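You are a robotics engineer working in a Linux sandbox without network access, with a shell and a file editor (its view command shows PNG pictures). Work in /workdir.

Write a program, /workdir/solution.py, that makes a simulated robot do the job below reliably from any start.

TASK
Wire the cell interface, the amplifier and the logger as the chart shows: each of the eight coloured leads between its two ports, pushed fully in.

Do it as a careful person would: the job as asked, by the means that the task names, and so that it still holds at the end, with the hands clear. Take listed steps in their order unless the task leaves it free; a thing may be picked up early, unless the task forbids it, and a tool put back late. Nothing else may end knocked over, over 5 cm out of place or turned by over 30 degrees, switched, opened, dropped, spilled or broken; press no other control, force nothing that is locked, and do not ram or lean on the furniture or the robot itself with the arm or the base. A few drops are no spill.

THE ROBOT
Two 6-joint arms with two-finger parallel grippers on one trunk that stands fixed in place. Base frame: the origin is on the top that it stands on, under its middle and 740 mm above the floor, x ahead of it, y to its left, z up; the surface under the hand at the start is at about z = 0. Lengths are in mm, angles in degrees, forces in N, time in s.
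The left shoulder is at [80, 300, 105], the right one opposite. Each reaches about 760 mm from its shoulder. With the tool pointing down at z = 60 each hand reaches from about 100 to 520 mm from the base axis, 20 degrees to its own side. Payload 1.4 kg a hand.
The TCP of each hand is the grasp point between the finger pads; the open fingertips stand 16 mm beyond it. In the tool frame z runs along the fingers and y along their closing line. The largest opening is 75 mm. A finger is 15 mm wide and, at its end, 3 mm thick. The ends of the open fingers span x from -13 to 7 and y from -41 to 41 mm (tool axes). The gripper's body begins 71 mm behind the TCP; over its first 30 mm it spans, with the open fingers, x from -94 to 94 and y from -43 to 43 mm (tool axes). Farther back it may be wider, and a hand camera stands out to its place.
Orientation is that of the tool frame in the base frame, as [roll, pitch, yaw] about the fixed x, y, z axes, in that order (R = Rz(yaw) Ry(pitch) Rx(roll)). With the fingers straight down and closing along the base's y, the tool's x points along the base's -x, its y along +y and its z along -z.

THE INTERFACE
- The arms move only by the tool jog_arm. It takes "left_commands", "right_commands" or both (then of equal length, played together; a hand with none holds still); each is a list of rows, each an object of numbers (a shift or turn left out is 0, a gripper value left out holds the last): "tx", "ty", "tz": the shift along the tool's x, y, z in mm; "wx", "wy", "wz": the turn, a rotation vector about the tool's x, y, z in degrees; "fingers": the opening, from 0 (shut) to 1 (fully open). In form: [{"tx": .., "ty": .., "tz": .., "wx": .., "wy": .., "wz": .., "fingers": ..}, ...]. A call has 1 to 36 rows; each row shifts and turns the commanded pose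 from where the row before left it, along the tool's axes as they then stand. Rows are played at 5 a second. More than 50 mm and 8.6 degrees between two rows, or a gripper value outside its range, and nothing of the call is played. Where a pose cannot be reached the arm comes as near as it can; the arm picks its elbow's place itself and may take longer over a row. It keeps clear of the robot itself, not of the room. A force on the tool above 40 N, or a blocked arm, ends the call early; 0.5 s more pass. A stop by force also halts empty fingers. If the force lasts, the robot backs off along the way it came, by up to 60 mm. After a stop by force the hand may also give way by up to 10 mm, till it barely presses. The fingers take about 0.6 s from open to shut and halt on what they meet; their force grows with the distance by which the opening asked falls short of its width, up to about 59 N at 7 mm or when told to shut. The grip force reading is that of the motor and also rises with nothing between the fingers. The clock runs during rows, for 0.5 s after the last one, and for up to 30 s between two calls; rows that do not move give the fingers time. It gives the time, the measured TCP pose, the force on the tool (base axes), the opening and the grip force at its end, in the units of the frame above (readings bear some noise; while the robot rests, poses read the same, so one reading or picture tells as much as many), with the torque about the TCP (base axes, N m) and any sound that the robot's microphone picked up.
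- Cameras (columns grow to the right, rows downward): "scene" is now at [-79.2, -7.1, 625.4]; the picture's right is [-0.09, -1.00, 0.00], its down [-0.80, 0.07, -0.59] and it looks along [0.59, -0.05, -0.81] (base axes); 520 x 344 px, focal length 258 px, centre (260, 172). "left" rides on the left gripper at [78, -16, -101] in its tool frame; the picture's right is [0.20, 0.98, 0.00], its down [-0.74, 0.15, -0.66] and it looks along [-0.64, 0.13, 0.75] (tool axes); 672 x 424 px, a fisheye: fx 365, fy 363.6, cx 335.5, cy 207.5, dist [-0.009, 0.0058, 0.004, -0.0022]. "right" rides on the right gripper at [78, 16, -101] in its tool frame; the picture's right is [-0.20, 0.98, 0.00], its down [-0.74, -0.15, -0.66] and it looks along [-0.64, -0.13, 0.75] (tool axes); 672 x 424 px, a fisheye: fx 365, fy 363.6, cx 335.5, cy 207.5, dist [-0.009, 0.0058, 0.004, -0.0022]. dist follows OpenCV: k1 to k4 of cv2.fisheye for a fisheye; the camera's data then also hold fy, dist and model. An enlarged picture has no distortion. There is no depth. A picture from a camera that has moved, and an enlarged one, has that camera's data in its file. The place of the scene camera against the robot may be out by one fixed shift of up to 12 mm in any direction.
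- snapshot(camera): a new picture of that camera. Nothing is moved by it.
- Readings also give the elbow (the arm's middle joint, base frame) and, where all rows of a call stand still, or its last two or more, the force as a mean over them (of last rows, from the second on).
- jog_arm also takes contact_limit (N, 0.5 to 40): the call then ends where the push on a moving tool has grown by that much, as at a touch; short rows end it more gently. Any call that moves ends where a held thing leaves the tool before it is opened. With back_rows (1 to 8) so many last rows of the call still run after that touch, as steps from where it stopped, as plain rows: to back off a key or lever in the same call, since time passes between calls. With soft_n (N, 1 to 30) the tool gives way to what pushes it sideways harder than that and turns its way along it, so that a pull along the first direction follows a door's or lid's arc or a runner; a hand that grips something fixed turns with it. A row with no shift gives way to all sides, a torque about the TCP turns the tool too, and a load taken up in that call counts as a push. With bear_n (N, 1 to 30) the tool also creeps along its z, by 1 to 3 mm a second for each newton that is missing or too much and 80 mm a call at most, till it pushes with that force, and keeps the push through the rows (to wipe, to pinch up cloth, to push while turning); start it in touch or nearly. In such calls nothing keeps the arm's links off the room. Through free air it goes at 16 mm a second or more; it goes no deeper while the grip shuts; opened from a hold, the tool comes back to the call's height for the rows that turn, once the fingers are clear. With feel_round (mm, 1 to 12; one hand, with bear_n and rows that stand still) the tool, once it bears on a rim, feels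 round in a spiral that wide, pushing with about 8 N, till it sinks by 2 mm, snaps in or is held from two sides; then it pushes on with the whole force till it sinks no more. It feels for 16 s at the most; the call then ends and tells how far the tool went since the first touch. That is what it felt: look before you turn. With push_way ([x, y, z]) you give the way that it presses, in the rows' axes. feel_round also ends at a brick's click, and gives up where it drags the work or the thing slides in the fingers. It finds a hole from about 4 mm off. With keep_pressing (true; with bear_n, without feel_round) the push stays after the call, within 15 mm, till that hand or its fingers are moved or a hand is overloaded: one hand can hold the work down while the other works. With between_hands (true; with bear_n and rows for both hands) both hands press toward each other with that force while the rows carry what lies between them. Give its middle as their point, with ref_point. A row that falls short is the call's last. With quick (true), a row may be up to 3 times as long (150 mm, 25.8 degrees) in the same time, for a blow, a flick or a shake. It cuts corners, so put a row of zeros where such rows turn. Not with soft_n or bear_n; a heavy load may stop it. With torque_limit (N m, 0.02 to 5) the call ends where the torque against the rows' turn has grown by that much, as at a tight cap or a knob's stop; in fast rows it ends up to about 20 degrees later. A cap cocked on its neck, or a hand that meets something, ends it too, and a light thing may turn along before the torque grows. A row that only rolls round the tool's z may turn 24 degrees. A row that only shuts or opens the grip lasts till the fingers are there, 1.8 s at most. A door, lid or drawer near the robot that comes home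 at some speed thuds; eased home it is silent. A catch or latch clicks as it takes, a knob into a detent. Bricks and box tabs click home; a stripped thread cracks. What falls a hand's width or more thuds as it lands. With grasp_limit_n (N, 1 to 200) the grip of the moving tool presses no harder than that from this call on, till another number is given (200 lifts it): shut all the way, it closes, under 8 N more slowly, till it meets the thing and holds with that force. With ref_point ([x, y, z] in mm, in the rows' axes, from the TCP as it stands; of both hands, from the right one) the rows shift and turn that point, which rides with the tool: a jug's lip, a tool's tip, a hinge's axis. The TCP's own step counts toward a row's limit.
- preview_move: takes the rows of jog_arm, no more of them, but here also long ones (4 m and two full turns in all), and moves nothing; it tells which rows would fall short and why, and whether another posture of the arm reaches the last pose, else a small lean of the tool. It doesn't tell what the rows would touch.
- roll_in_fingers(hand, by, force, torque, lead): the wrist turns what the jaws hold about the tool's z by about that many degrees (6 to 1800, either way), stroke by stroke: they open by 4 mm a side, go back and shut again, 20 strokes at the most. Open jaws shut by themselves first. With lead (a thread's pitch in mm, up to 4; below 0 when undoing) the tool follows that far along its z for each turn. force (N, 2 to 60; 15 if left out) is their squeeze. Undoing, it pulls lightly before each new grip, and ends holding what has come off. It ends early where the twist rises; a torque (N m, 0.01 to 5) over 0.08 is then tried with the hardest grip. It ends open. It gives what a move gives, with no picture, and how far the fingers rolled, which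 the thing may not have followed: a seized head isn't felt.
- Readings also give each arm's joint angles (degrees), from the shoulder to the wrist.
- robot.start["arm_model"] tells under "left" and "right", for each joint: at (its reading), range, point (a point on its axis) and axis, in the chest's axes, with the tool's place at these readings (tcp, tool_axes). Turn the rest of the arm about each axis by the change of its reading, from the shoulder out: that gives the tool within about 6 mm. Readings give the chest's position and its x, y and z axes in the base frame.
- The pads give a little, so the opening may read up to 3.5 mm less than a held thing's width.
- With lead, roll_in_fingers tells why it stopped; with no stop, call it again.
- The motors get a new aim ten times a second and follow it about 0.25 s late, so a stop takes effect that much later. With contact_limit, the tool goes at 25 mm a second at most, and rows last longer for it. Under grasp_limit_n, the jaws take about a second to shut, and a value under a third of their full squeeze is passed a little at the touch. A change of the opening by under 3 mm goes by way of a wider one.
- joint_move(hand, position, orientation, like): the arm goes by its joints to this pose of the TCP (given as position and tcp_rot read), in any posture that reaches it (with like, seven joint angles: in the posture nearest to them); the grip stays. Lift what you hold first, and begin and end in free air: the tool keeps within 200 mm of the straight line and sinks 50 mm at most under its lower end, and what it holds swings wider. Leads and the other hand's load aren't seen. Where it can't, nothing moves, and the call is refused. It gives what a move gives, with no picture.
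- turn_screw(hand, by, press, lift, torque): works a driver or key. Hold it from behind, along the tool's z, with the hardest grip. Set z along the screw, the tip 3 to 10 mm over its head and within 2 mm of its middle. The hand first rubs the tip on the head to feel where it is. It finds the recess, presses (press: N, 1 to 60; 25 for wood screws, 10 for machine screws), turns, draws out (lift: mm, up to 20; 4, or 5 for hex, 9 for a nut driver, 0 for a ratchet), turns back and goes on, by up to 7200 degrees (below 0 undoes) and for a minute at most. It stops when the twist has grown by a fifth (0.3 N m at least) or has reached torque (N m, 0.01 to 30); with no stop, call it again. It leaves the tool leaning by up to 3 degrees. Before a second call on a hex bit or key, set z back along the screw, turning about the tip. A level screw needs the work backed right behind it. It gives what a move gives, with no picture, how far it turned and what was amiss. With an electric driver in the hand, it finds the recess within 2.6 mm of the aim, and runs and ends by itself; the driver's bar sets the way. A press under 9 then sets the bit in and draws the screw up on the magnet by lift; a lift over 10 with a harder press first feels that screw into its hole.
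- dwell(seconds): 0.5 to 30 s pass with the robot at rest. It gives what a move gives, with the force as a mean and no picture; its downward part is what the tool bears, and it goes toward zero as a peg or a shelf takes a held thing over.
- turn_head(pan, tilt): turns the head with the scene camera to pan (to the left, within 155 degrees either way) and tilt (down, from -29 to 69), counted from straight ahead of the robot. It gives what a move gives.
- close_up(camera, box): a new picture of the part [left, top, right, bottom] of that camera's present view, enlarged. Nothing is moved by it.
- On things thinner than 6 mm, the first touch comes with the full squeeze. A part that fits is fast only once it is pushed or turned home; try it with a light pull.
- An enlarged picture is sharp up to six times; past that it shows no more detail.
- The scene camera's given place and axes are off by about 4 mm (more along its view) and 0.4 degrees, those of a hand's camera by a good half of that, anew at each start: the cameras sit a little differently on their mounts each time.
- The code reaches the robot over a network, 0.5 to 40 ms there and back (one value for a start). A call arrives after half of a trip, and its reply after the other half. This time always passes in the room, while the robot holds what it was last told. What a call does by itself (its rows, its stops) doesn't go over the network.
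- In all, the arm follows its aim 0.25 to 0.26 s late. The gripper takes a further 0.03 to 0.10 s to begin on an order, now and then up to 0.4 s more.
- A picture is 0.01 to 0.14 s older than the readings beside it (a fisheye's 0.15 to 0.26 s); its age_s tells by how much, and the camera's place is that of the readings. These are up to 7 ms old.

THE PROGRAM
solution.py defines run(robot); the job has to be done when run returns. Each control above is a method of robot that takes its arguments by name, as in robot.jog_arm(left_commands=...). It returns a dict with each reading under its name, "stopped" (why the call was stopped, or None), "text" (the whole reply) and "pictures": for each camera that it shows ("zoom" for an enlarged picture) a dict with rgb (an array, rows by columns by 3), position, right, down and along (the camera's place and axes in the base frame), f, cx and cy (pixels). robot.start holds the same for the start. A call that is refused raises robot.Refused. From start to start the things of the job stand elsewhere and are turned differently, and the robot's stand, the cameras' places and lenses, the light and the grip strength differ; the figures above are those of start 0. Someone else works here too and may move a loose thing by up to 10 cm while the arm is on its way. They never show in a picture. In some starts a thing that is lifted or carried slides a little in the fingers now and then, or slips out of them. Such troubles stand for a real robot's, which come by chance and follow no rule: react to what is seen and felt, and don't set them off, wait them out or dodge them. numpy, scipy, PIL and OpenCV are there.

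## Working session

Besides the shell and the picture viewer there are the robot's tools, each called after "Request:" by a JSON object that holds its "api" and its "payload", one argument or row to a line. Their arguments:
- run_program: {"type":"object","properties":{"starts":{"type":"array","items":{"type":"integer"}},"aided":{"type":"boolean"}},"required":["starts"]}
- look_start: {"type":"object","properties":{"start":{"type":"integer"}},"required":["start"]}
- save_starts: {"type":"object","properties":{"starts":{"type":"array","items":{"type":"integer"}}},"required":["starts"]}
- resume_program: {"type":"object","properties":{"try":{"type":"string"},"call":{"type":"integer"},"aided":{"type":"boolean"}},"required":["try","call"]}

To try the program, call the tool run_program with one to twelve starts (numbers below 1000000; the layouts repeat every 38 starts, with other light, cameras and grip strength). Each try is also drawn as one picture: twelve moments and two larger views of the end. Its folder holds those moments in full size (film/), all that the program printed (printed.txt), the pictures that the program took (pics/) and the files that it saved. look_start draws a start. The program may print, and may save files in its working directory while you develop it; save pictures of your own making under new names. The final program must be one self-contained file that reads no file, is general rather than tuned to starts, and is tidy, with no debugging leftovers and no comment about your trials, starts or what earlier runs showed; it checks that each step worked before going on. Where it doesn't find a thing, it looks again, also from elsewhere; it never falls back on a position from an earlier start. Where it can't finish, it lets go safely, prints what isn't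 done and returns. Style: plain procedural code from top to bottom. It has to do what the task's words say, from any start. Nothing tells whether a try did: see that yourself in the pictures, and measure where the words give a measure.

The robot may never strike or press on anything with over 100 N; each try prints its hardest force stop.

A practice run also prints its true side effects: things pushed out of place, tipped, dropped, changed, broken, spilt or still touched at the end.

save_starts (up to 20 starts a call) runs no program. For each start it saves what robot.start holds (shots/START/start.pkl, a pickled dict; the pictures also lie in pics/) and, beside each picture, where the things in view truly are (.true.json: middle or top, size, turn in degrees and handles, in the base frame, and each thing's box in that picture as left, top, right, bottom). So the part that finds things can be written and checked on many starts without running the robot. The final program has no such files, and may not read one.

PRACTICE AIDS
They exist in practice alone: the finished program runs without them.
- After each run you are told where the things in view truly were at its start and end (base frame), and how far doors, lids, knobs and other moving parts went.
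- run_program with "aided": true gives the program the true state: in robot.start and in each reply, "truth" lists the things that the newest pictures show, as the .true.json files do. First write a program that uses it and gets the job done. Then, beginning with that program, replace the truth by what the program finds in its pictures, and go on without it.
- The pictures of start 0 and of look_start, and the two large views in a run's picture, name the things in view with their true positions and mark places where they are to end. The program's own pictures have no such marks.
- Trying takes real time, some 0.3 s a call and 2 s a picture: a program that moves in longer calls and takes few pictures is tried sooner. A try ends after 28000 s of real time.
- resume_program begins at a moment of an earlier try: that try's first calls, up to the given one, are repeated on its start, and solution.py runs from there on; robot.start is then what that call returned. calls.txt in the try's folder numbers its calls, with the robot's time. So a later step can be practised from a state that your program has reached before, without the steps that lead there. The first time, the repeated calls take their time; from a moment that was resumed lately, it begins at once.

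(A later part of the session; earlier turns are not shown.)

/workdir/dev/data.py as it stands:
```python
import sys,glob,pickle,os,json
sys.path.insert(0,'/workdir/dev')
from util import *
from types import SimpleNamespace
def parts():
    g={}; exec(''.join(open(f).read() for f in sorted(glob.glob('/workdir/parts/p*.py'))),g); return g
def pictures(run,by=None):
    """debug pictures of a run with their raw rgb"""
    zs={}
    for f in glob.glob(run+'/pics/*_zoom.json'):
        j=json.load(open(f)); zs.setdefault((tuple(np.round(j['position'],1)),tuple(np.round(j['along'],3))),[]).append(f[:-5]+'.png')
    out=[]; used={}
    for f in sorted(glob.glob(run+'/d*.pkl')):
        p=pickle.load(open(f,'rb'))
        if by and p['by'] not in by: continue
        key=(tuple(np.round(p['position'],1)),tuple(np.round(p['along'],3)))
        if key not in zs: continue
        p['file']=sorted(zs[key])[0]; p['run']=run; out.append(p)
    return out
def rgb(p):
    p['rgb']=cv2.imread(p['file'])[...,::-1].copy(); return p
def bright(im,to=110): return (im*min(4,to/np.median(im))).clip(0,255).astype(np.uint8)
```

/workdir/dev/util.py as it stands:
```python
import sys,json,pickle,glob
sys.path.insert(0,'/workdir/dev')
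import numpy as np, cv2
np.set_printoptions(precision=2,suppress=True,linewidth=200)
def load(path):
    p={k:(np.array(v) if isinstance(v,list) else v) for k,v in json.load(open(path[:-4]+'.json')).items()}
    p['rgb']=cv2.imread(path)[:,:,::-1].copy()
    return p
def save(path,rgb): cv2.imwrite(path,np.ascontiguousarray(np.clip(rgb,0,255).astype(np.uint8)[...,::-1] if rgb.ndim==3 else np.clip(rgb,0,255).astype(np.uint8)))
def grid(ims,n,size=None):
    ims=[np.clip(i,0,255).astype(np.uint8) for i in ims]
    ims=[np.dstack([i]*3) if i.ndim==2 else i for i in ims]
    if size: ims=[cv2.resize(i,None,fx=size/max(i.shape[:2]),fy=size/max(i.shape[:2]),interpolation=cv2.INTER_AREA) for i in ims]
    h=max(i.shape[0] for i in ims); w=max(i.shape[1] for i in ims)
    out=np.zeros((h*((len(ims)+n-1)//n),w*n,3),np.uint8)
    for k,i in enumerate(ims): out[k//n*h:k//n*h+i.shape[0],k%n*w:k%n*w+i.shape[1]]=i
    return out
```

```bash
cd /workdir && cat parts/p6_plan.py
```

```text
# ---------------------------------------------------------------- choosing the next step

PLUGGING_GRASPS = [(twist, LEAN) for twist in (0, 12, -12, 24, -24)]
ANY_GRASPS = [(twist + back, lean) for twist in (0, 14, -14, 28, -28) for lean in (LEAN, 22, 4) for back in (0, 180)]
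HANGING = 8   # what a lead that hangs from a port counts, where a loose one counts 1


def hands_for(job, blocks, port):
    T = port_pose(job.belief, port)
    poses = [plug @ inverse(USUAL_GRIP) for plug in (staged(T), at_depth(T, FULL_DEPTH + 12))]
    return [hand for hand in SIDE if all(reach_joints(job, hand, T) is not None for T in poses)
            and fits(job, blocks, hand, poses[:1], hand_balls(hand, 24, None))]


def from_panels(job, points):
    """How far points lie in front of the rack."""
    beyond = [abs(apply(inverse(port_pose(job.belief, (box, 0))), points) - box_span(box).mean(0))
              - np.diff(box_span(box), axis=0) / 2 for box in range(3)]
    return np.linalg.norm(np.maximum(beyond, 0)[..., :2], axis=-1).min(0)


def anchor_of(job, colour):
    """The bend of a lead behind its plug that is already in; None if neither is."""
    return next((apply(seat_pose(job, port), BEND) for port in CHART[colour] if port in job.seated), None)


def other_leads(job, table, colour):
    """A map of what is in the way. Leads that hang from a port count far more: one that is caught drags its box."""
    others = {name: lead for name, lead in table.leads.items() if name != colour}
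    hanging = sum(lead * (name in job.seated.values()) for name, lead in others.items())
    eye, spots = table.view['pose'][:3, 3], TABLE - TABLE[0, 0]
    beneath = [sample(hanging, (spots + (TABLE - eye) * (z - HALF) / (eye[2] - z))[..., 1::-1])
               for z in range(3, 44, 5)]
    return sum(others.values()) + HANGING * np.max(beneath, 0)


def under_fingers(others, plug, twist):
    """The values of a map along the pin of a plug, and where the fingers come down on it."""
    pin = apply(plug, points_of(np.arange(14, 33, 2), steps(3, 3), [0]))
    return on_table(others, np.r_[pin, apply(plug @ pose(turn(z=twist)), points_of(steps(12, 2), steps(18, 3), [0]))])


def hemmed_in(others, plug):
    """The share of the room for the fingers at a plug that hanging leads take up."""
    return (under_fingers(others, plug, 0) > HANGING / 2).mean()


def best_grasp(job, blocks, others, hand, plug, grasps):
    """The cost, twist and lean of the best grasp: clear of other leads, and unlike those that failed here.

    None if the hand has no room.
    """
    failed = [step.grasp for step in job.failed
              if step.hand == hand and np.linalg.norm(step.plug.pose[:3, 3] - plug[:3, 3]) < 20]
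    costs = []
    for twist, lean in grasps:
        likeness = sum(0.25 + np.exp(-np.hypot(wrapped(twist - t), lean - l) / 25) for t, l in failed)
        costs.append((700 * under_fingers(others, plug, twist).mean() + 160 * likeness
                      + 2 * abs(wrapped(twist, 90)) + 0.1 * abs(twist) + 0.3 * (LEAN - lean), twist, lean))
    return next((grasp for grasp in sorted(costs) if can_grasp(job, blocks, hand, plug, *grasp[1:])), None)


def unease(job, others, places, ahead=(0,)):
    """What it costs for a plug to lie at each of the places: other leads, the rack, the robot and the table's ends.

    ahead: how much farther on it may come to lie.
    """
    middles, near = np.array([place[:3, 3] for place in places]), cv2.GaussianBlur(others, (0, 0), 22)
    return (600 * np.mean([on_table(near, [apply(place, [x, 0, 0]) for place in places]) for x in ahead], axis=0)
            + 3 * np.maximum(0, 110 - from_panels(job, middles)) + 1.5 * np.maximum(0, 190 - middles[:, 0])
            + 2 * np.maximum(0, abs(middles[:, 1] - job.wall - 600) - 440))


def places_round(job, others, pivot, dropped=False):
    """The poses in which the far plug of a lead may lie when the lead comes from a port at the pivot, and their costs.

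    dropped: it is let down by its lead, not laid down by the hand.
    """
    sides, ways, distances = points_of([1, -1], np.arange(84, 141 if dropped else 156, 7),
                                       np.arange(225 if dropped else 165, 286, 30)).T
    places = [level_pose([*pivot[:2], HALF] + distance * turn(z=side * way)[:, 0], side * min(way - 35, 100))
              for side, way, distance in zip(sides, ways, distances)]
    return places, unease(job, others, places, (-20, 0, 25, 50) if dropped else (0, 15)) + np.maximum(0, 225 - distances)


def steps_to_go(job, blocks, plug, takers):
    """About how many steps it takes till one of the takers can take a plug at this pose for plugging."""
    for count, (hands, grasps) in enumerate(((takers, PLUGGING_GRASPS), (takers, ANY_GRASPS), (SIDE, ANY_GRASPS))):
        if any(can_grasp(job, blocks, hand, plug, *grasp) for grasp in grasps for hand in hands):
            return count
    return 12


def best_place(job, blocks, places, costs, takers, step_cost, allowed):
    """The cost and the pose of the best allowed place, with step_cost for each further step that is to be expected."""
    costs, best = costs + job.chance.uniform(0, 5, len(places)), (np.inf, None)
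    for index in costs.argsort():
        cost = costs[index] if costs[index] < best[0] and allowed(places[index]) else np.inf
        for off, ahead in ((0, 55), (-25, 0), (25, 0), (0, 25), (0, -20)):
            if cost < best[0]:
                likely = places[index] @ pose(turn(z=off), [ahead, 0.8 * off, 0])
                cost += step_cost / 5 * steps_to_go(job, blocks, likely, takers)
        if cost < best[0]:
            best = cost, places[index]
    return best


def can_lay(job, blocks, hand, grip, spot):
    T = spot @ inverse(grip)
    return fits(job, blocks, hand, [T, hover(T)], hand_balls(hand, 28, None), 10)


def can_land(job, hand, landing):
    """Whether a hand can let the far end of a lead down at this pose."""
    x, y, _ = apply(landing, [60, 0, 0])
    return (150 < np.hypot(x - 60, y - 300 * SIDE[hand]) < 580 and x > 140 and abs(y - job.wall - 600) < 540
            and from_panels(job, [landing[:3, 3]])[0] > 60)


def loops_back(job, places, first, second):
    """From which places a lead in its first port would cross itself, before the camera, on its way to the second."""
    start, end = seat_pose(job, first)[1, 3], seat_pose(job, second)[1, 3]
    return np.array([abs(end - start) < 150 and (place[1, 3] - start) * (end - start) < 0 for place in places])


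def plugging_steps(job, blocks, others, plug, hands):
    """The ways to take a plug straight to one of its ports. hands: those that reach each empty port."""
    ports = [port for port in CHART[plug.colour] if port in hands]
    for port in ports:
        for hand in hands[port]:
            grasp, cost, landing = best_grasp(job, blocks, others, hand, plug.pose, PLUGGING_GRASPS), 0, None
            if grasp and len(ports) == 2:
                second = ports[1 - ports.index(port)]
                places, costs = places_round(job, others, apply(seat_pose(job, port), BEND), dropped=True)
                cost, landing = best_place(job, blocks, places, costs + 250 * loops_back(job, places, port, second),
                                           hands[second], 300, lambda T: can_land(job, hand, T))
            if grasp:
                yield SimpleNamespace(cost=grasp[0] + cost, grasp=grasp[1:], hand=hand, port=port, landing=landing,
                                      goal=staged(port_pose(job.belief, port)))


def moving_steps(job, blocks, others, plug, takers, snared):
    """The ways to take a plug up only to lay it, or the lead's other end, where one of the takers can plug it in.

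    A snared plug, which lies among hanging leads, is only shifted a little: one of them may get between the fingers.
    """
    anchor, other_end = anchor_of(job, plug.colour), pose(turn(z=180), [-SPAN - 50, 0, 0])
    if snared:
        places, others = [shifted(plug.pose, 40 * turn(z=way)[:, 0]) for way in range(0, 360, 30)], others / 4
        costs = unease(job, others, places, (0, 15))
    elif anchor is None:
        places = [level_pose([x, y, HALF], side * heading) for x, y, side, heading
                  in points_of([190, 230, 270], steps(400, 50), [1, -1], [90, 75])]
        costs = unease(job, others, places) + 0.5 * unease(job, others, [T @ other_end for T in places])
    else:
        places, costs = places_round(job, others, anchor)
    flown, moves = anchor is None and not snared, job.moves[plug.colour]

    def allowed(hand, grip, goal):
        return ((anchor is None or np.linalg.norm(apply(goal, BEND) - anchor) < SPAN - 15)
                and (not flown or can_land(job, hand, goal @ other_end)) and can_lay(job, blocks, hand, grip, goal))

    for hand in SIDE:
        grasp = best_grasp(job, blocks, others, hand, plug.pose, ANY_GRASPS)
        for held_end in () if grasp is None else (np.eye(4), other_end) if flown else (np.eye(4),):
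            grip = grip_after(plug.pose, grasp[1], grasp_pose(plug.pose, *grasp[1:]))
            cost, place = best_place(job, blocks, places, costs, takers, 50 if snared else 500 * (1 + moves),
                                     lambda T: allowed(hand, grip, T @ held_end))
            if place is not None:
                yield SimpleNamespace(cost=200 + 100 * moves + grasp[0] + cost, grasp=grasp[1:], hand=hand, port=None,
                                      goal=place @ held_end, landing=place @ held_end @ other_end if flown else None)


def far_end_of(job, table, plug, plugs):
    """About where the bend at the other end of a plug's lead is. plugs: all that were found of that lead."""
    if anchor_of(job, plug.colour) is not None:
        return anchor_of(job, plug.colour)
    if len(plugs) == 2 and plugs[1].score > 1.55:
        return apply(plugs[plugs[0] is plug].pose, BEND)
    ways = np.r_[TABLE[table.leads[plug.colour] > 0], [apply(plug.pose, BEND)]] - plug.pose[:3, 3]
    distances = np.linalg.norm(ways, axis=1)
    farthest = np.argmax(distances * (distances < SPAN + 110))
    return plug.pose[:3, 3] + ways[farthest] * max(0.88, 220 / distances[farthest])


def choose_step(job, table, searched):
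    """The best step with a plug on the map searched; None if there is none.

    A begun lead comes first, then those nearest to the rack, where the finished ones will hang.
    """
    blocks, turns, best = obstacles(job), {}, SimpleNamespace(cost=np.inf)
    hands = {port: hands_for(job, blocks, port) for ports in CHART.values() for port in ports if port not in job.seated}
    for colour in unfinished(job):
        ahead = np.average(TABLE[..., 0], weights=table.leads[colour] + 1e-9)
        turns[colour] = (4000 - 5 * ahead if anchor_of(job, colour) is None else 0) + 150 * job.failures[colour]
    for colour in sorted(turns, key=turns.get):
        plugs = find_plugs(job, searched, colour) if turns[colour] < best.cost else []
        others = other_leads(job, table, colour)
        takers = sorted({hand for port in CHART[colour] for hand in hands.get(port, ())})
        for least, plug in [(least, plug) for least in (0, 200) for plug in plugs]:
            snared = hemmed_in(others, plug.pose) > 0.2 and job.moves[colour] < 4
            ways = (moving_steps(job, blocks, others, plug, takers, snared) if least
                    else () if snared else plugging_steps(job, blocks, others, plug, hands))
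            for step in ways if turns[colour] + least < best.cost else ():
                step.cost += (turns[colour] + 800 * max(0, 1.65 - plug.score)
                              + job.chance.uniform(0, 1 + 60 * job.failures[colour]))
                if step.cost < best.cost:
                    best = SimpleNamespace(**vars(step), plug=plug, others=others, takers=takers, snared=snared,
                                           pivot=far_end_of(job, table, plug, plugs))
    return best if best.cost < np.inf else None


# ---------------------------------------------------------------- the job

def get_ready(job):
    """Lifts both arms out of the head's view, and finds the cameras' mounts, the wall and the boxes."""
    for hand in SIDE:
        raised = tool_pose(job.aim[hand][:3, 3] + [-20, 0, 65], 0, 20)
        path = sweep(hand, [joints_for(hand, job.aim[hand]), joints_for(hand, raised), RAISED], 42)
        play(job, hand, [forward(hand, q) for q in path], 48, FULL_OPENING)
        measure_mount(job, hand)
        play(job, hand, [forward(hand, q) for q in sweep(hand, [RAISED, PARKED], 42)], 48)
    for view in head_views(job):
        boxes = find_boxes(view)
        if boxes:
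            break
    else:
        raise Trouble('the three boxes were not found')
    for box, T in boxes.items():
        place_box(job, box, T)
    for box, T in boxes.items():
        seen, information, _ = fit_edges(view, T, disc_outline(range(PORTS[box])), (4, 3, 2, 2), (15, 15, 15, 1, 1, 5))
        learn(job, view, (box, 0), seen, information)
    job.wall = find_wall(view)


def calibrate(job, hand, sights):
    """Looks at ports from several postures, the first from afar, to learn how the arm is off its readings."""
    first = True
    for port, heading, lean, distance in sights:
        ahead = np.array([78, 0, -101]) + distance * np.array([-0.39, 0, 0.92])
        T = tool_pose(port_pose(job.belief, port)[:3, 3], heading, lean) @ pose(place=-ahead)
        if not fits(job, obstacles(job), hand, [T], hand_balls(hand, 0, None), 25):
            continue
        try:
            travel(job, hand, [T], 0)
            picture = hand_view(job, hand, ahead, 200 if first else 160)
            seen = sight_port(job, picture, port, port_pose(job.belief, port), 39 if first else 10, least=0.7)
            learn(job, picture, port, *seen[:2])
            first = False
        except Trouble as trouble:
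            print(f'calibrating the {hand} arm: {trouble}')
    park(job, hand)
    if first:
        raise Trouble(f'the {hand} hand does not see the panels')


def withdraw(job, hand):
    """Opens the fingers, lifts the hand clear and parks it."""
    if job.reply[hand + '_gripper_width'] < 20:
        set_fingers(job, hand, 24)
    job.grip[hand] = None
    for lift, outward in ((0, 0), (20, -10), (0, 50), (40, -20), (40, 50), (60, -30)):
        try:
            T = where(job, hand)
            shift = turn(z=outward_of(hand, T[:3, 3])) @ [outward, 0, lift]
            if outward or T[2, 3] < 80:
                move(job, hand, [shifted(hover(T), shift)], 14, rest=0, free=False)
            park(job, hand)
            break
        except Trouble as trouble:
            print(f'parking the {hand} arm: {trouble}')
    else:
        raise Trouble(f'the {hand} arm cannot be parked')
    while job.lessons:
        learn(job, *job.lessons.pop())


def put_back(job, step, pivot):
    """Lays the held plug at a free place, or else on the table close by.

    One that may have a hanging lead between the fingers goes back to where it came from.
    """
    hand, blocks, spot = step.hand, obstacles(job), step.plug.pose
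    if not hemmed_in(step.others, spot):
        spot = best_place(job, blocks, *places_round(job, step.others, pivot), step.takers, 300,
                          lambda T: can_lay(job, blocks, hand, job.grip[hand], T))[1]
    if spot is not None:
        with suppress(Trouble):
            if not step.snared:
                bring(job, hand, spot, pivot)
            return lay_down(job, hand, spot)
    held = where(job, hand) @ job.grip[hand]
    for back, share in points_of([0, 30, 60, 100, 150], [1, 0.5, 0]):
        spot = level_pose([held[0, 3] - back, held[1, 3], HALF], share * heading_of(held))
        if can_lay(job, blocks, hand, job.grip[hand], spot) and from_panels(job, [spot[:3, 3]])[0] > 70:
            with suppress(Trouble):
                travel(job, hand, [hover(spot @ inverse(job.grip[hand]))])
                return lay_down(job, hand, spot)


def do_step(job, step):
    colour, hand, pivot = step.plug.colour, step.hand, step.pivot
    try:
        pick(job, hand, step.plug, *step.grasp, job.chance.uniform(2, 5.5) if job.failures[colour] else 3.2)
        if not step.snared:
            bring(job, hand, step.goal, pivot, step.landing)
        pivot = pivot if step.landing is None else apply(step.landing, BEND)
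        if step.port is None:
            lay_down(job, hand, step.goal)
            job.moves[colour] += 1
            job.failures[colour] += 0.3
        else:
            carry(job, hand, [step.goal], 12)
            seat(job, hand, colour, step.port)
            make_sure(job, hand, step.port)
            job.moves[colour] = job.failures[colour] = 0
    except Trouble as trouble:
        print(f'{colour} lead: {trouble}')
        job.failures[colour] += 1
        job.failed.append(step)
        if job.grip[hand] is not None and holds_plug(job, hand):
            put_back(job, step, pivot)
    withdraw(job, hand)


def check_ports(job):
    """Looks at every port once more, and mends what has come loose."""
    blocks = obstacles(job)
    hands = {port: min(hands_for(job, blocks, port) or SIDE, key=lambda hand: -SIDE[hand] * seat_pose(job, port)[1, 3])
             for port in job.seated}
    for hand in SIDE:
        for port in sorted(port for port in hands if hands[port] == hand):
            try:
                make_sure(job, hand, port)
            except Trouble as trouble:
                print(f'checking port {port}: {trouble}')
                withdraw(job, hand)
        withdraw(job, hand)


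def search_by_hand(job, table):
    """Lets the hands look over the table bit by bit; returns the best step with a plug that they see, or None."""
    found = []
    for hand, side in SIDE.items():
        for spot in points_of([170, 280], side * np.arange(60, 500, 140), [HALF]):
            with suppress(Trouble):
                picture = look_down(job, hand, spot, outward_of(hand, spot) / 2, 260, FULL_OPENING, 160)
                found.append(choose_step(job, table, map_leads(job, picture)))
        withdraw(job, hand)
    return min(filter(None, found), key=lambda step: step.cost, default=None)


def wire(job):
    """Does one step after the other till all leads are in, or till no step is left or too many have failed."""
    for _ in range(60):
        table = survey(job)
        if not unfinished(job):
            check_ports(job)
            if not unfinished(job):
                return
            continue
        step = choose_step(job, table, table) or search_by_hand(job, table)
        if step is None or len(job.failed) > 24:
            return
        do_step(job, step)


def run(robot):
    start = robot.start
    job = SimpleNamespace(robot=robot, reply=start, aim={hand: read_pose(start, hand) for hand in SIDE},
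                          belief=np.zeros(len(FIRST_DOUBT)), doubt=np.diag(np.square(FIRST_DOUBT)), lessons=[],
                          wall=None, seated={}, checked=set(), grip=dict.fromkeys(SIDE), snapped=False, engaged=False,
                          missed=[], failed=[], failures=Counter(), moves=Counter(), chance=np.random.default_rng(1))
    job.given_mount = {hand: inverse(job.aim[hand]) @ given_pose(start['pictures'][hand]) for hand in SIDE}
    job.mount = dict(job.given_mount)
    try:
        get_ready(job)
        calibrate(job, 'left', [((INTERFACE, 3), -10, 42, 290), ((INTERFACE, 2), 0, 35, 270), ((INTERFACE, 0), 35, 42, 190),
                                ((AMPLIFIER, 1), -40, 30, 190), ((AMPLIFIER, 3), 0, 45, 190)])
        calibrate(job, 'right', [((AMPLIFIER, 4), 15, 42, 290), ((LOGGER, 0), 0, 35, 250), ((LOGGER, 0), -30, 42, 190),
                                 ((AMPLIFIER, 6), 40, 30, 190), ((AMPLIFIER, 3), 0, 45, 190)])
        wire(job)
    except (Trouble, robot.Refused) as trouble:
        print('stopped:', trouble)
    undone = [colour for colour, ports in CHART.items() if not job.checked.issuperset(ports)]
    print('not done, or not seen to be fully in: ' + ', '.join(undone) if undone else 'all eight leads are fully in')
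```

```bash
cd /workdir && cp -r parts parts_041 && cat dev/clog.sh && dev/clog.sh 041_start30 | cut -c1-220 | tail -70
```

```text
#!/bin/bash
for r in "$@"; do echo "## $r"; grep -E -- '-> s|>>>|STOP|HEARD|TEXT|seated \(|BOX|end;' runs/$r/log.txt | sed -e 's/score.*//' -e 's/ boxes.*//' -e 's/    -> / /' -e 's/\.0 / /g' | cut -c1-150 | awk '/seated \(/{printf " =>%s", $NF; next}{printf "\n%s", $0}'; echo; done
## 041_start30

[42 t47] s2 red [302.  24.] -87 left grasp 0 42 cost 2564 port (0, 0) land 222 -60 -70 cpu 4.1 =>13.59
[81 t108] s3 red [260. -44.] -60 left grasp 0 42 cost 0 port (1, 1)  cpu 3.2 =>13.42
[117 t153] s4 blue [ 384. -508.] -78 right grasp 0 4 cost 2577 MOVE to [ 230. -477.] -90 land 230 -150 90 cpu 3.0
[143 t202] s5 orange [ 256. -430.] -96 right grasp 0 42 cost 2641 port (1, 0) land 220 -283 -70 cpu 3.4 =>13.51
[180 t258] s6 orange [ 222. -280.] -60 left grasp 0 42 cost 0 port (0, 1)  cpu 2.1 =>13.35
[217 t305] s7 blue [ 246. -192.] 63 right grasp 0 42 cost 3011 port (1, 5) land 279 -482 -56 cpu 3.3 =>13.34
[253 t358] s8 blue [ 286. -450.] -72 right grasp 0 42 cost 0 port (0, 4)  cpu 1.6 =>13.51
[291 t407] s9 black [ 174. -116.] 93 right grasp 0 42 cost 3071 port (1, 7) land 250 -484 -63 cpu 3.8 =>13.63
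[329 t462] s10 black [ 248. -510.] -60 right grasp 0 42 cost 0 port (2, 1)  cpu 1.8 =>13.26
[367 t507] s11 purple [192.  12.] -87 left grasp 0 42 cost 3082 port (0, 5) land 315 308 49 cpu 3.0 =>13.10
[412 t571] s12 purple [329. 292.] 51 left grasp 0 42 cost 1 port (1, 4)  cpu 1.6 =>13.33
[455 t625] s13 white [234. 380.] 84 left grasp 0 42 cost 3170 MOVE to [145.4 -65.9] -105 land 230 250 75 cpu 1.9
[481 t670] s14 green [ 143. -543.] -84 right grasp 0 42 cost 3381 port (0, 3) land 162 -135 -84 cpu 4.3 =>13.45
[538 t746] s15 green [ 146. -132.] -99 left grasp 0 42 cost 0 port (1, 2)  cpu 1.2 =>12.99
[582 t799] s16 white [214. 279.] 78 right grasp 0 42 cost 3487 MOVE to [ 190. -200.] 90 land 190 -527 -90 cpu 2.4
[609 t850] s17 white [ 180. -546.] -75 right grasp 0 42 cost 3635 MOVE to [ 190. -527.] -90 land 190 -200 90 cpu 2.8
[636 t897] s18 white [ 194. -532.] -78 right grasp 0 42 cost 3764 MOVE to [ 190. -527.] -90 land 190 -200 90 cpu 2.6
[663 t943] s19 white [ 190. -564.] -75 right grasp 0 42 cost 3915 port (1, 6) land 243 -511 -63 cpu 2.5 =>12.98
[701 t1000] s20 white [ 248. -497.] -63 right grasp 0 42 cost 1202 MOVE to [ 245.9 -481.9] -63  cpu 1.3
[726 t1029] s21 white [ 248. -482.] -63 right grasp 0 42 cost 2361 MOVE to [ 245.9 -481.9] -63  cpu 1.4
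[751 t1058] s22 white [ 247. -482.] -57 right grasp 0 42 cost 3521 MOVE to [ 311.2 -512.9] -49  cpu 1.5
[776 t1090] s23 yellow [ 41. -82.] -105 right grasp 166 42 cost 4018 MOVE to [ 190. -150.] -90 land 190 177 90 cpu 2.4
[785 t1109] >>> yellow lead: the right arm finds no free way
[802 t1128] s24 yellow [124. -18.] -48 left grasp -24 42 cost 3714 port (0, 2) land 255 343 63 cpu 2.8 =>12.91
[844 t1188] s25 yellow [272. 365.] 57 left grasp 0 42 cost 1 port (1, 3)  cpu 1.3 =>13.31
[884 t1240] s26 white [ 312. -511.] -54 right grasp 0 42 cost 4644 MOVE to [ 311.7 -513.1] -49  cpu 1.8
[909 t1270] s27 white [ 310. -510.] -54 right grasp 0 42 cost 5843 MOVE to [ 276.9 -514.7] -56  cpu 1.7
[934 t1301] s28 white [ 278. -512.] -57 right grasp 0 42 cost 6993 MOVE to [ 246.4 -482.2] -63  cpu 2.3
[959 t1332] s29 white [ 248. -482.] -60 right grasp 0 42 cost 8174 MOVE to [ 223.6 -447. ] -70  cpu 2.2
[984 t1363] s30 white [ 226. -448.] -54 right grasp 0 42 cost 9240 MOVE to [ 276.9 -514.7] -56  cpu 1.6
[1009 t1396] s31 white [ 278. -512.] -60 right grasp 0 42 cost 10425 MOVE to [ 246.4 -482.2] -63  cpu 1.8
[1034 t1426] s32 white [ 246. -482.] -60 right grasp 0 42 cost 11635 MOVE to [ 242.2 -511.9] -63  cpu 2.3
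[1059 t1458] s33 white [ 244. -510.] -66 right grasp 0 42 cost 12752 MOVE to [ 311.7 -513.1] -49  cpu 2.5
[1084 t1490] s34 white [ 310. -509.] -54 right grasp 0 42 cost 13989 MOVE to [ 277.4 -484.7] -56  cpu 2.6
[1109 t1521] s35 white [ 278. -484.] -51 right grasp 0 42 cost 15029 MOVE to [ 311.7 -513.1] -49  cpu 2.4
[1134 t1553] s36 white [ 314. -508.] -51 right grasp 0 42 cost 16168 MOVE to [ 276.9 -514.7] -56  cpu 2.3
[1159 t1584] s37 white [ 276. -514.] -57 right grasp 0 42 cost 17273 MOVE to [ 208.1 -505. ] -70  cpu 2.4
[1184 t1616] s38 white [ 212. -502.] -72 right grasp 0 42 cost 18442 MOVE to [ 277.4 -484.7] -56  cpu 2.6
[1209 t1648] s39 white [ 277. -484.] -51 right grasp 0 42 cost 19631 MOVE to [ 197.6 -438.3] -77  cpu 2.3
[1234 t1681] s40 white [ 201. -440.] -66 right grasp 0 22 cost 20783 MOVE to [ 197.6 -438.3] -77  cpu 2.4
[1259 t1712] s41 white [ 200. -440.] -69 right grasp 0 42 cost 21863 MOVE to [ 246.4 -482.2] -63  cpu 2.3
[1284 t1745] s42 white [ 245. -482.] -60 right grasp 0 42 cost 23218 MOVE to [ 246.4 -482.2] -63  cpu 1.6
[1309 t1775] s43 white [ 248. -482.] -57 right grasp 0 42 cost 24372 MOVE to [ 215.9 -476. ] -70  cpu 2.0
[1334 t1806] s44 white [ 218. -476.] -69 right grasp 0 42 cost 25263 MOVE to [ 208.1 -505. ] -70  cpu 2.4
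[1359 t1837] s45 white [ 211. -502.] -66 right grasp 0 42 cost 26631 MOVE to [ 215.9 -476. ] -70  cpu 2.4
[1384 t1868] s46 white [ 218. -476.] -66 right grasp 0 42 cost 27579 MOVE to [ 197.6 -438.3] -77  cpu 2.3
[1409 t1899] s47 white [ 200. -438.] -63 right grasp 0 22 cost 28872 MOVE to [ 197.6 -438.3] -77  cpu 1.8
[1434 t1929] s48 white [ 199. -440.] -66 right grasp 0 22 cost 29896 MOVE to [ 242.2 -511.9] -63  cpu 2.7
[1459 t1963] s49 white [ 245. -512.] -69 right grasp 0 42 cost 31338 MOVE to [ 277.4 -484.7] -56  cpu 2.6
[1484 t1994] s50 white [ 280. -482.] -51 right grasp 0 42 cost 32250 MOVE to [ 215.9 -476. ] -70  cpu 1.7
[1509 t2025] s51 white [ 217. -476.] -63 right grasp 0 42 cost 33653 MOVE to [ 311.7 -513.1] -49  cpu 1.6
[1534 t2057] s52 white [ 314. -510.] -54 right grasp 0 42 cost 34867 MOVE to [ 208.1 -505. ] -70  cpu 2.0
[1559 t2089] s53 white [ 212. -505.] -69 right grasp 0 42 cost 35646 MOVE to [ 223.6 -447. ] -70  cpu 1.6
[1584 t2119] s54 white [ 224. -448.] -57 right grasp 0 42 cost 36748 MOVE to [ 277.4 -484.7] -56  cpu 1.3
[1609 t2150] s55 white [ 278. -482.] -51 right grasp 0 42 cost 38305 MOVE to [ 311.7 -513.1] -49  cpu 1.3
[1634 t2179] s56 white [ 312. -512.] -54 right grasp 0 42 cost 39109 MOVE to [ 242.2 -511.9] -63  cpu 1.3
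[1659 t2210] s57 white [ 244. -510.] -63 right grasp 0 42 cost 40663 MOVE to [ 311.7 -513.1] -49  cpu 1.7
[1684 t2240] s58 white [ 312. -508.] -51 right grasp 0 42 cost 41477 MOVE to [ 246.4 -482.2] -63  cpu 2.0
[1709 t2273] s59 white [ 247. -483.] -63 right grasp 0 42 cost 42482 MOVE to [ 242.2 -511.9] -63  cpu 2.2
[1734 t2304] s60 white [ 243. -510.] -66 right grasp 0 42 cost 44048 MOVE to [ 276.9 -514.7] -56  cpu 2.2
[1759 t2334] s61 white [ 278. -512.] -57 right grasp 0 42 cost 45309 MOVE to [ 242.2 -511.9] -63  cpu 2.0
[1774 t2365] >>> not done, or not seen to be fully in: white
[1774 t2365] end; real 2524 s, cpu 307 s
```

```bash
cd /workdir && for s in 35 56 64; do dev/clog.sh 041_start$s | cut -c1-220 | tail -32; done; cat dev/mtops.py; cat dev/dry.py
```

```text
[98 t133] s4 red [185.  98.] -81 left grasp 0 42 cost 0 port (1, 1)  cpu 2.4 =>13.42
[135 t179] s5 blue [ 366. -386.] -87 right grasp 24 42 cost 2592 port (1, 5) land 227 -241 -84 cpu 5.8 =>13.48
[173 t237] s6 blue [ 226. -266.] -69 left grasp 0 42 cost 79 port (0, 4)  cpu 2.2
[183 t257] HEARD thud =>13.54
[214 t288] s7 orange [ 294. -356.] -87 right grasp 0 42 cost 2584 port (1, 0) land 276 -101 -70 cpu 2.7
[221 t304] STOP stopped in row 4 (right hand): the force on the tool changed by as much as was asked; the commanded pose now l
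[222 t305] STOP stopped in row 3 (right hand): the force on the tool changed by as much as was asked; the commanded pose now l
[222 t306] >>> orange lead: something is under the fingers
[235 t315] s8 white [292. 444.] 84 left grasp 0 42 cost 2757 port (2, 0) land 185 53 84 cpu 3.1 =>8.71 =>12.80
[301 t397] s9 white [200.  66.] 69 right grasp 0 42 cost 0 port (1, 6)  cpu 1.5 =>12.89
[338 t442] s10 purple [238. 464.] 90 left grasp 0 42 cost 2788 port (0, 5) land 286 464 63 cpu 4.5 =>13.33
[379 t505] s11 purple [288. 450.] 72 left grasp 0 42 cost 0 port (1, 4)  cpu 1.8 =>13.28
[416 t553] s12 green [ 256. -436.] -81 right grasp 0 42 cost 2833 port (1, 2) land 199 -195 -84 cpu 5.0 =>13.17
[454 t612] s13 green [ 197. -186.] -87 left grasp 0 42 cost 0 port (0, 3)  cpu 1.6 =>13.66
[498 t665] s14 black [204.  90.] 105 right grasp 0 42 cost 2872 port (1, 7) land 366 -359 -49 cpu 4.4 =>13.66
[537 t726] s15 black [ 335. -335.] -57 right grasp 0 42 cost 0 port (2, 1)  cpu 1.5 =>13.29
[578 t774] s16 orange [ 294. -354.] -87 right grasp 24 42 cost 2966 port (1, 0) land 162 -27 -100 cpu 2.7 =>13.28
[616 t828] s17 yellow [182. 470.] 78 left grasp 0 42 cost 3258 port (0, 2) land 233 486 77 cpu 1.8 =>12.83
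[659 t889] s18 yellow [226. 499.] 60 left grasp 0 42 cost 1 port (1, 3)  cpu 1.8 =>13.48
[698 t944] s19 orange [274. 102.] 51 right grasp 0 42 cost 1652 MOVE to [234.  101.5] 51  cpu 1.0
[700 t947] s19 orange [276.  95.] -132 left grasp 0 22 cost 1654 MOVE to [235.5  95. ] -132  cpu 0.9
[706 t958] s19 orange [259.  87.] -129 left grasp 0 22 cost 957 MOVE to [219.  87.] -129  cpu 0.5
[713 t974] s19 orange [173.  52.] 12 left grasp -24 42 cost 311 port (0, 1)  cpu 0.8
[728 t1004] >>> orange lead: the plug is not where it was
[742 t1023] s20 orange [270.  93.] 54 left grasp 0 22 cost 1804 MOVE to [229.5  93. ] 54  cpu 1.3
[744 t1026] s20 orange [276.  96.] -132 left grasp 0 22 cost 1855 MOVE to [235.5  95.5] -132  cpu 0.9
[772 t1085] >>> orange lead: the plug is not where it was
[786 t1106] s21 orange [258.  74.] -132 left grasp 0 22 cost 1095 MOVE to [218.   74.5] -132  cpu 1.6
[788 t1110] s21 orange [226.  59.] 21 left grasp 0 42 cost 555 port (0, 1)  cpu 2.0
[816 t1174] >>> orange lead: the plug is not where it was
[858 t1253] >>> not done, or not seen to be fully in: orange
[858 t1253] end; real 1516 s, cpu 211 s
## 041_start56

[40 t46] s2 blue [ 349. -582.] -90 right grasp 0 42 cost 2253 port (1, 5) land 360 -533 -49 cpu 4.9 =>13.20
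[81 t108] s3 blue [ 360. -500.] -51 right grasp 0 42 cost 1 port (0, 4)  cpu 3.1 =>13.47
[124 t163] s4 black [ 321. -652.] -99 right grasp 0 42 cost 2408 port (1, 7) land 296 -538 -63 cpu 5.5 =>13.57
[162 t220] s5 black [ 295. -556.] -45 right grasp 0 42 cost 1 port (2, 1)  cpu 2.2 =>13.48
[200 t267] s6 red [411. 250.] 78 left grasp 0 4 cost 2411 MOVE to [185.4 -15.9] -105 land 270 300 75 cpu 3.0
[227 t318] s7 purple [232. -88.] -90 left grasp 0 42 cost 2840 port (0, 5) land 200 236 77 cpu 3.0 =>13.02
[265 t374] s8 purple [196. 234.] 111 right grasp 0 42 cost 84 port (1, 4)  cpu 1.6
[267 t384] >>> purple lead: the plug is not where it was
[279 t394] s9 purple [196. 234.] 108 right grasp -24 42 cost 609 port (1, 4)  cpu 2.1
[281 t405] >>> purple lead: the plug is not where it was
[293 t415] s10 orange [ 160. -453.] -105 right grasp 0 42 cost 2973 port (0, 1) land 203 -138 -77 cpu 3.7 =>13.32
[331 t470] s11 orange [ 194. -153.] -81 left grasp 0 42 cost 18 port (1, 0)  cpu 1.5 =>13.50
[367 t515] s12 purple [189. 250.] 108 right grasp 24 42 cost 519 port (1, 4)  cpu 1.5
[369 t525] >>> purple lead: there is no room for the hand
[381 t536] s13 purple [190. 250.] 111 left grasp -14 4 cost 855 MOVE to [271.9 223.4] 63  cpu 1.8
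[406 t577] s14 purple [272. 226.] 60 right grasp 0 42 cost 528 port (1, 4)  cpu 1.8 =>13.31
[444 t626] s15 green [ 252. -217.] 78 right grasp 0 42 cost 2893 port (0, 3) land 197 -230 -77 cpu 3.4 =>13.57
[486 t688] s16 green [ 220. -216.] -75 left grasp 0 42 cost 1 port (1, 2)  cpu 1.3 =>12.71
[523 t733] s17 red [250. 329.] 78 left grasp 0 42 cost 3034 port (1, 1) land 221 142 77 cpu 2.4 =>13.53
[567 t796] s18 red [232. 116.] 90 right grasp 0 42 cost 1 port (0, 0)  cpu 1.2 =>13.44
[603 t840] s19 white [178. 180.] 84 right grasp 0 42 cost 3127 port (1, 6) land 260 -529 -70 cpu 1.1 =>13.43
[642 t896] s20 white [ 280. -524.] -60 right grasp 0 42 cost 1 port (2, 0)  cpu 0.6 =>13.07
[679 t940] s21 yellow [139. 202.] 84 right grasp 0 42 cost 3409 port (1, 3) land 190 -436 -84 cpu 1.1 =>12.03
[720 t1000] s22 yellow [ 309. -222.] -159 right grasp 180 42 cost 1512 MOVE to [ 309.  -261.5] -159  cpu 1.2
[722 t1009] >>> yellow lead: the plug is not where it was
[764 t1080] >>> not done, or not seen to be fully in: yellow
[764 t1080] end; real 1385 s, cpu 152 s
## 041_start64

[42 t47] s2 red [356. -52.] -102 left grasp 12 42 cost 2048 port (0, 0) land 290 -86 -70 cpu 4.0 =>13.59
[83 t108] s3 red [324. -96.] -48 left grasp 0 42 cost 0 port (1, 1)  cpu 3.5 =>13.20
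[119 t154] s4 blue [ 320. -564.] -90 right grasp 0 42 cost 2377 port (1, 5) land 304 -532 -63 cpu 2.6 =>13.40
[157 t213] s5 blue [ 309. -503.] -66 right grasp 0 42 cost 1 port (0, 4)  cpu 2.3 =>13.48
[195 t264] s6 orange [ 185. -534.] -105 right grasp 0 42 cost 2842 port (1, 0) land 287 -308 -70 cpu 4.2 =>13.55
[233 t321] s7 orange [ 284. -308.] -57 right grasp 0 42 cost 1 port (0, 1)  cpu 2.1 =>13.38
[273 t375] s8 black [ 262. -446.] -99 right grasp 0 42 cost 2740 port (1, 7) land 306 -568 -63 cpu 2.7 =>13.56
[313 t437] s9 black [ 303. -556.] -54 right grasp 0 42 cost 0 port (2, 1)  cpu 1.3 =>13.32
[352 t484] s10 purple [199. 286.] 96 right grasp 0 42 cost 2910 port (0, 5) land 212 154 91 cpu 2.7 =>13.44
[390 t540] s11 purple [242. 227.] 84 right grasp 0 42 cost 0 port (1, 4)  cpu 1.3 =>13.49
[427 t589] s12 white [316. 316.] 81 left grasp 0 42 cost 3016 MOVE to [ 190. -277.] -90 land 190 50 90 cpu 3.0
[453 t637] s13 green [ 166. -467.] -90 right grasp 0 42 cost 3173 port (0, 3) land 192 199 98 cpu 1.6 =>13.48
[494 t697] s14 white [190.  74.] 87 right grasp 0 42 cost 3187 port (1, 6) land 372 -567 -49 cpu 1.9 =>12.77
[537 t761] s15 white [ 374. -532.] -48 right grasp 0 42 cost 1 port (2, 0)  cpu 1.7 =>12.85
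[578 t814] s16 yellow [ 96. 146.] 99 right grasp 0 42 cost 3416 port (1, 3) land 190 -23 98 cpu 2.9
[688 t1010] >>> yellow lead: the pin does not find the hole
[705 t1032] s17 yellow [112.  98.] 78 right grasp 12 42 cost 3549 port (1, 3) land 190 -23 98 cpu 3.3 =>13.51
[744 t1092] s18 yellow [154.  42.] 108 right grasp 0 42 cost 1 port (0, 2)  cpu 1.8 =>13.57
[796 t1176] s19 green [349.  86.] -12 right grasp 14 42 cost 1587 MOVE to [314.4 105.5] -12  cpu 2.2
[811 t1208] >>> green lead: the plug is not where it was
[844 t1267] s20 green [336.  82.] -9 left grasp 0 42 cost 1533 MOVE to [316.  116.1] -9  cpu 1.5
[853 t1288] >>> green lead: the plug is not where it was
[893 t1364] >>> not done, or not seen to be fully in: green
[893 t1364] end; real 1705 s, cpu 188 s
# usage: mtops.py cols run:step ...   top views of several runs, centred on the rack
import sys,glob,cv2,pickle
sys.path.insert(0,'/workdir/dev')
from util import *
ims=[]
for a in sys.argv[2:]:
    d,s=a.split(':'); d='/workdir/runs/'+d
    wall=int(pickle.load(open(d+'/view%02d.pkl'%max(2,int(s)),'rb'))['job']['wall'])
    im=cv2.imread(glob.glob(d+'/d*_s%02d_top.jpg'%int(s))[0])[60:,max(0,780-wall-1180):780-wall,::-1].copy()
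    cv2.putText(im,a[4:],(5,25),0,0.9,(255,255,0),2); ims.append(im)
g=grid(ims,int(sys.argv[1])); k=min(1,1600/g.shape[1])
save('/workdir/tmp/a.jpg',cv2.resize(g,None,fx=k,fy=k,interpolation=cv2.INTER_AREA))
# usage: dry.py run:step ...   plans a step on a saved view and draws it
import sys; sys.path.insert(0,'/workdir/dev')
from data import *
import time
g=parts(); globals().update(g)
def load_view(run,step):
    v=pickle.load(open('%s/view%02d.pkl'%(run,step),'rb')); job=SimpleNamespace(**v['job']); view=v['view']
    view['rgb']=cv2.imread('%s/view%02d.jpg'%(run,step))[...,::-1].copy()
    job.missed=[]; job.failed=[]; job.moves=getattr(job,'moves',Counter()); job.robot=SimpleNamespace(turn_head=lambda **k:None)
    g['table_view']=lambda job:view
    return job,view
if __name__=='__main__':
  ims=[]
  for a in sys.argv[1:]:
    run,step=a.split(':'); job,view=load_view('runs/'+run,int(step))
    t=time.process_time(); table=g['survey'](job); t1=time.process_time(); s=choose_step(job,table,table); t2=time.process_time()
    im=bright(sample(view['rgb'],pixels(view,TABLE))).copy()
    px=lambda p:(int(p[1]+780),int(p[0]))
    if s:
        print(a,s.plug.colour,s.plug.pose[:2,3].round(),round(heading_of(s.plug.pose)),s.hand,s.grasp,'cost %.0f'%s.cost,s.port,s.landing is not None and (s.landing[:2,3].round(),round(heading_of(s.landing))),'cpu %.1f %.1f'%(t1-t,t2-t1))
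        T=grasp_pose(s.plug.pose,*s.grasp); job.grip[s.hand]=grip_after(s.plug.pose,s.grasp[0],T)
        g['where']=lambda job,hand:hover(T); job.reply={s.hand+'_gripper_width':13}
        def fake(job,hand,aims,*a,**k):
            P=[apply(true_pose(job.belief,hand,A)@job.grip[hand],BEND) for A in aims]
            print('   rows',len(P),'cpu %.1f'%(time.process_time()-t2),'z',' '.join('%.0f'%p[2] for p in P[::5]))
            for p in P: cv2.circle(im,px(p),max(1,int(p[2]/70)),(0,255,255),1)
        g['play']=fake
        try: bring(job,s.hand,s.goal,s.pivot,s.landing)
        except Trouble as e: print('   ',e)
        for P,c in ((s.landing,(255,0,255)),(s.goal,(0,255,0))):
            if P is not None: cv2.arrowedLine(im,px(apply(P,[TAIL,0,0])),px(apply(P,[TIP,0,0])),c,3)
    else: print(a,'no step')
    im=im[::-1,::-1][40:,100:-200].copy(); cv2.putText(im,a,(5,25),0,0.9,(255,255,0),2); ims.append(im)
  G=grid(ims,2); k=min(1,1600/G.shape[1]); save('tmp/a.jpg',cv2.resize(G,None,fx=k,fy=k,interpolation=cv2.INTER_AREA))
```

```bash
cd /workdir && python dev/mtops.py 2 041_start35:16 041_start35:17 041_start35:18 041_start35:19 041_start56:21 041_start56:22 041_start64:13 041_start64:14 041_start64:16 041_start64:19
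```

```text
(no output)
```

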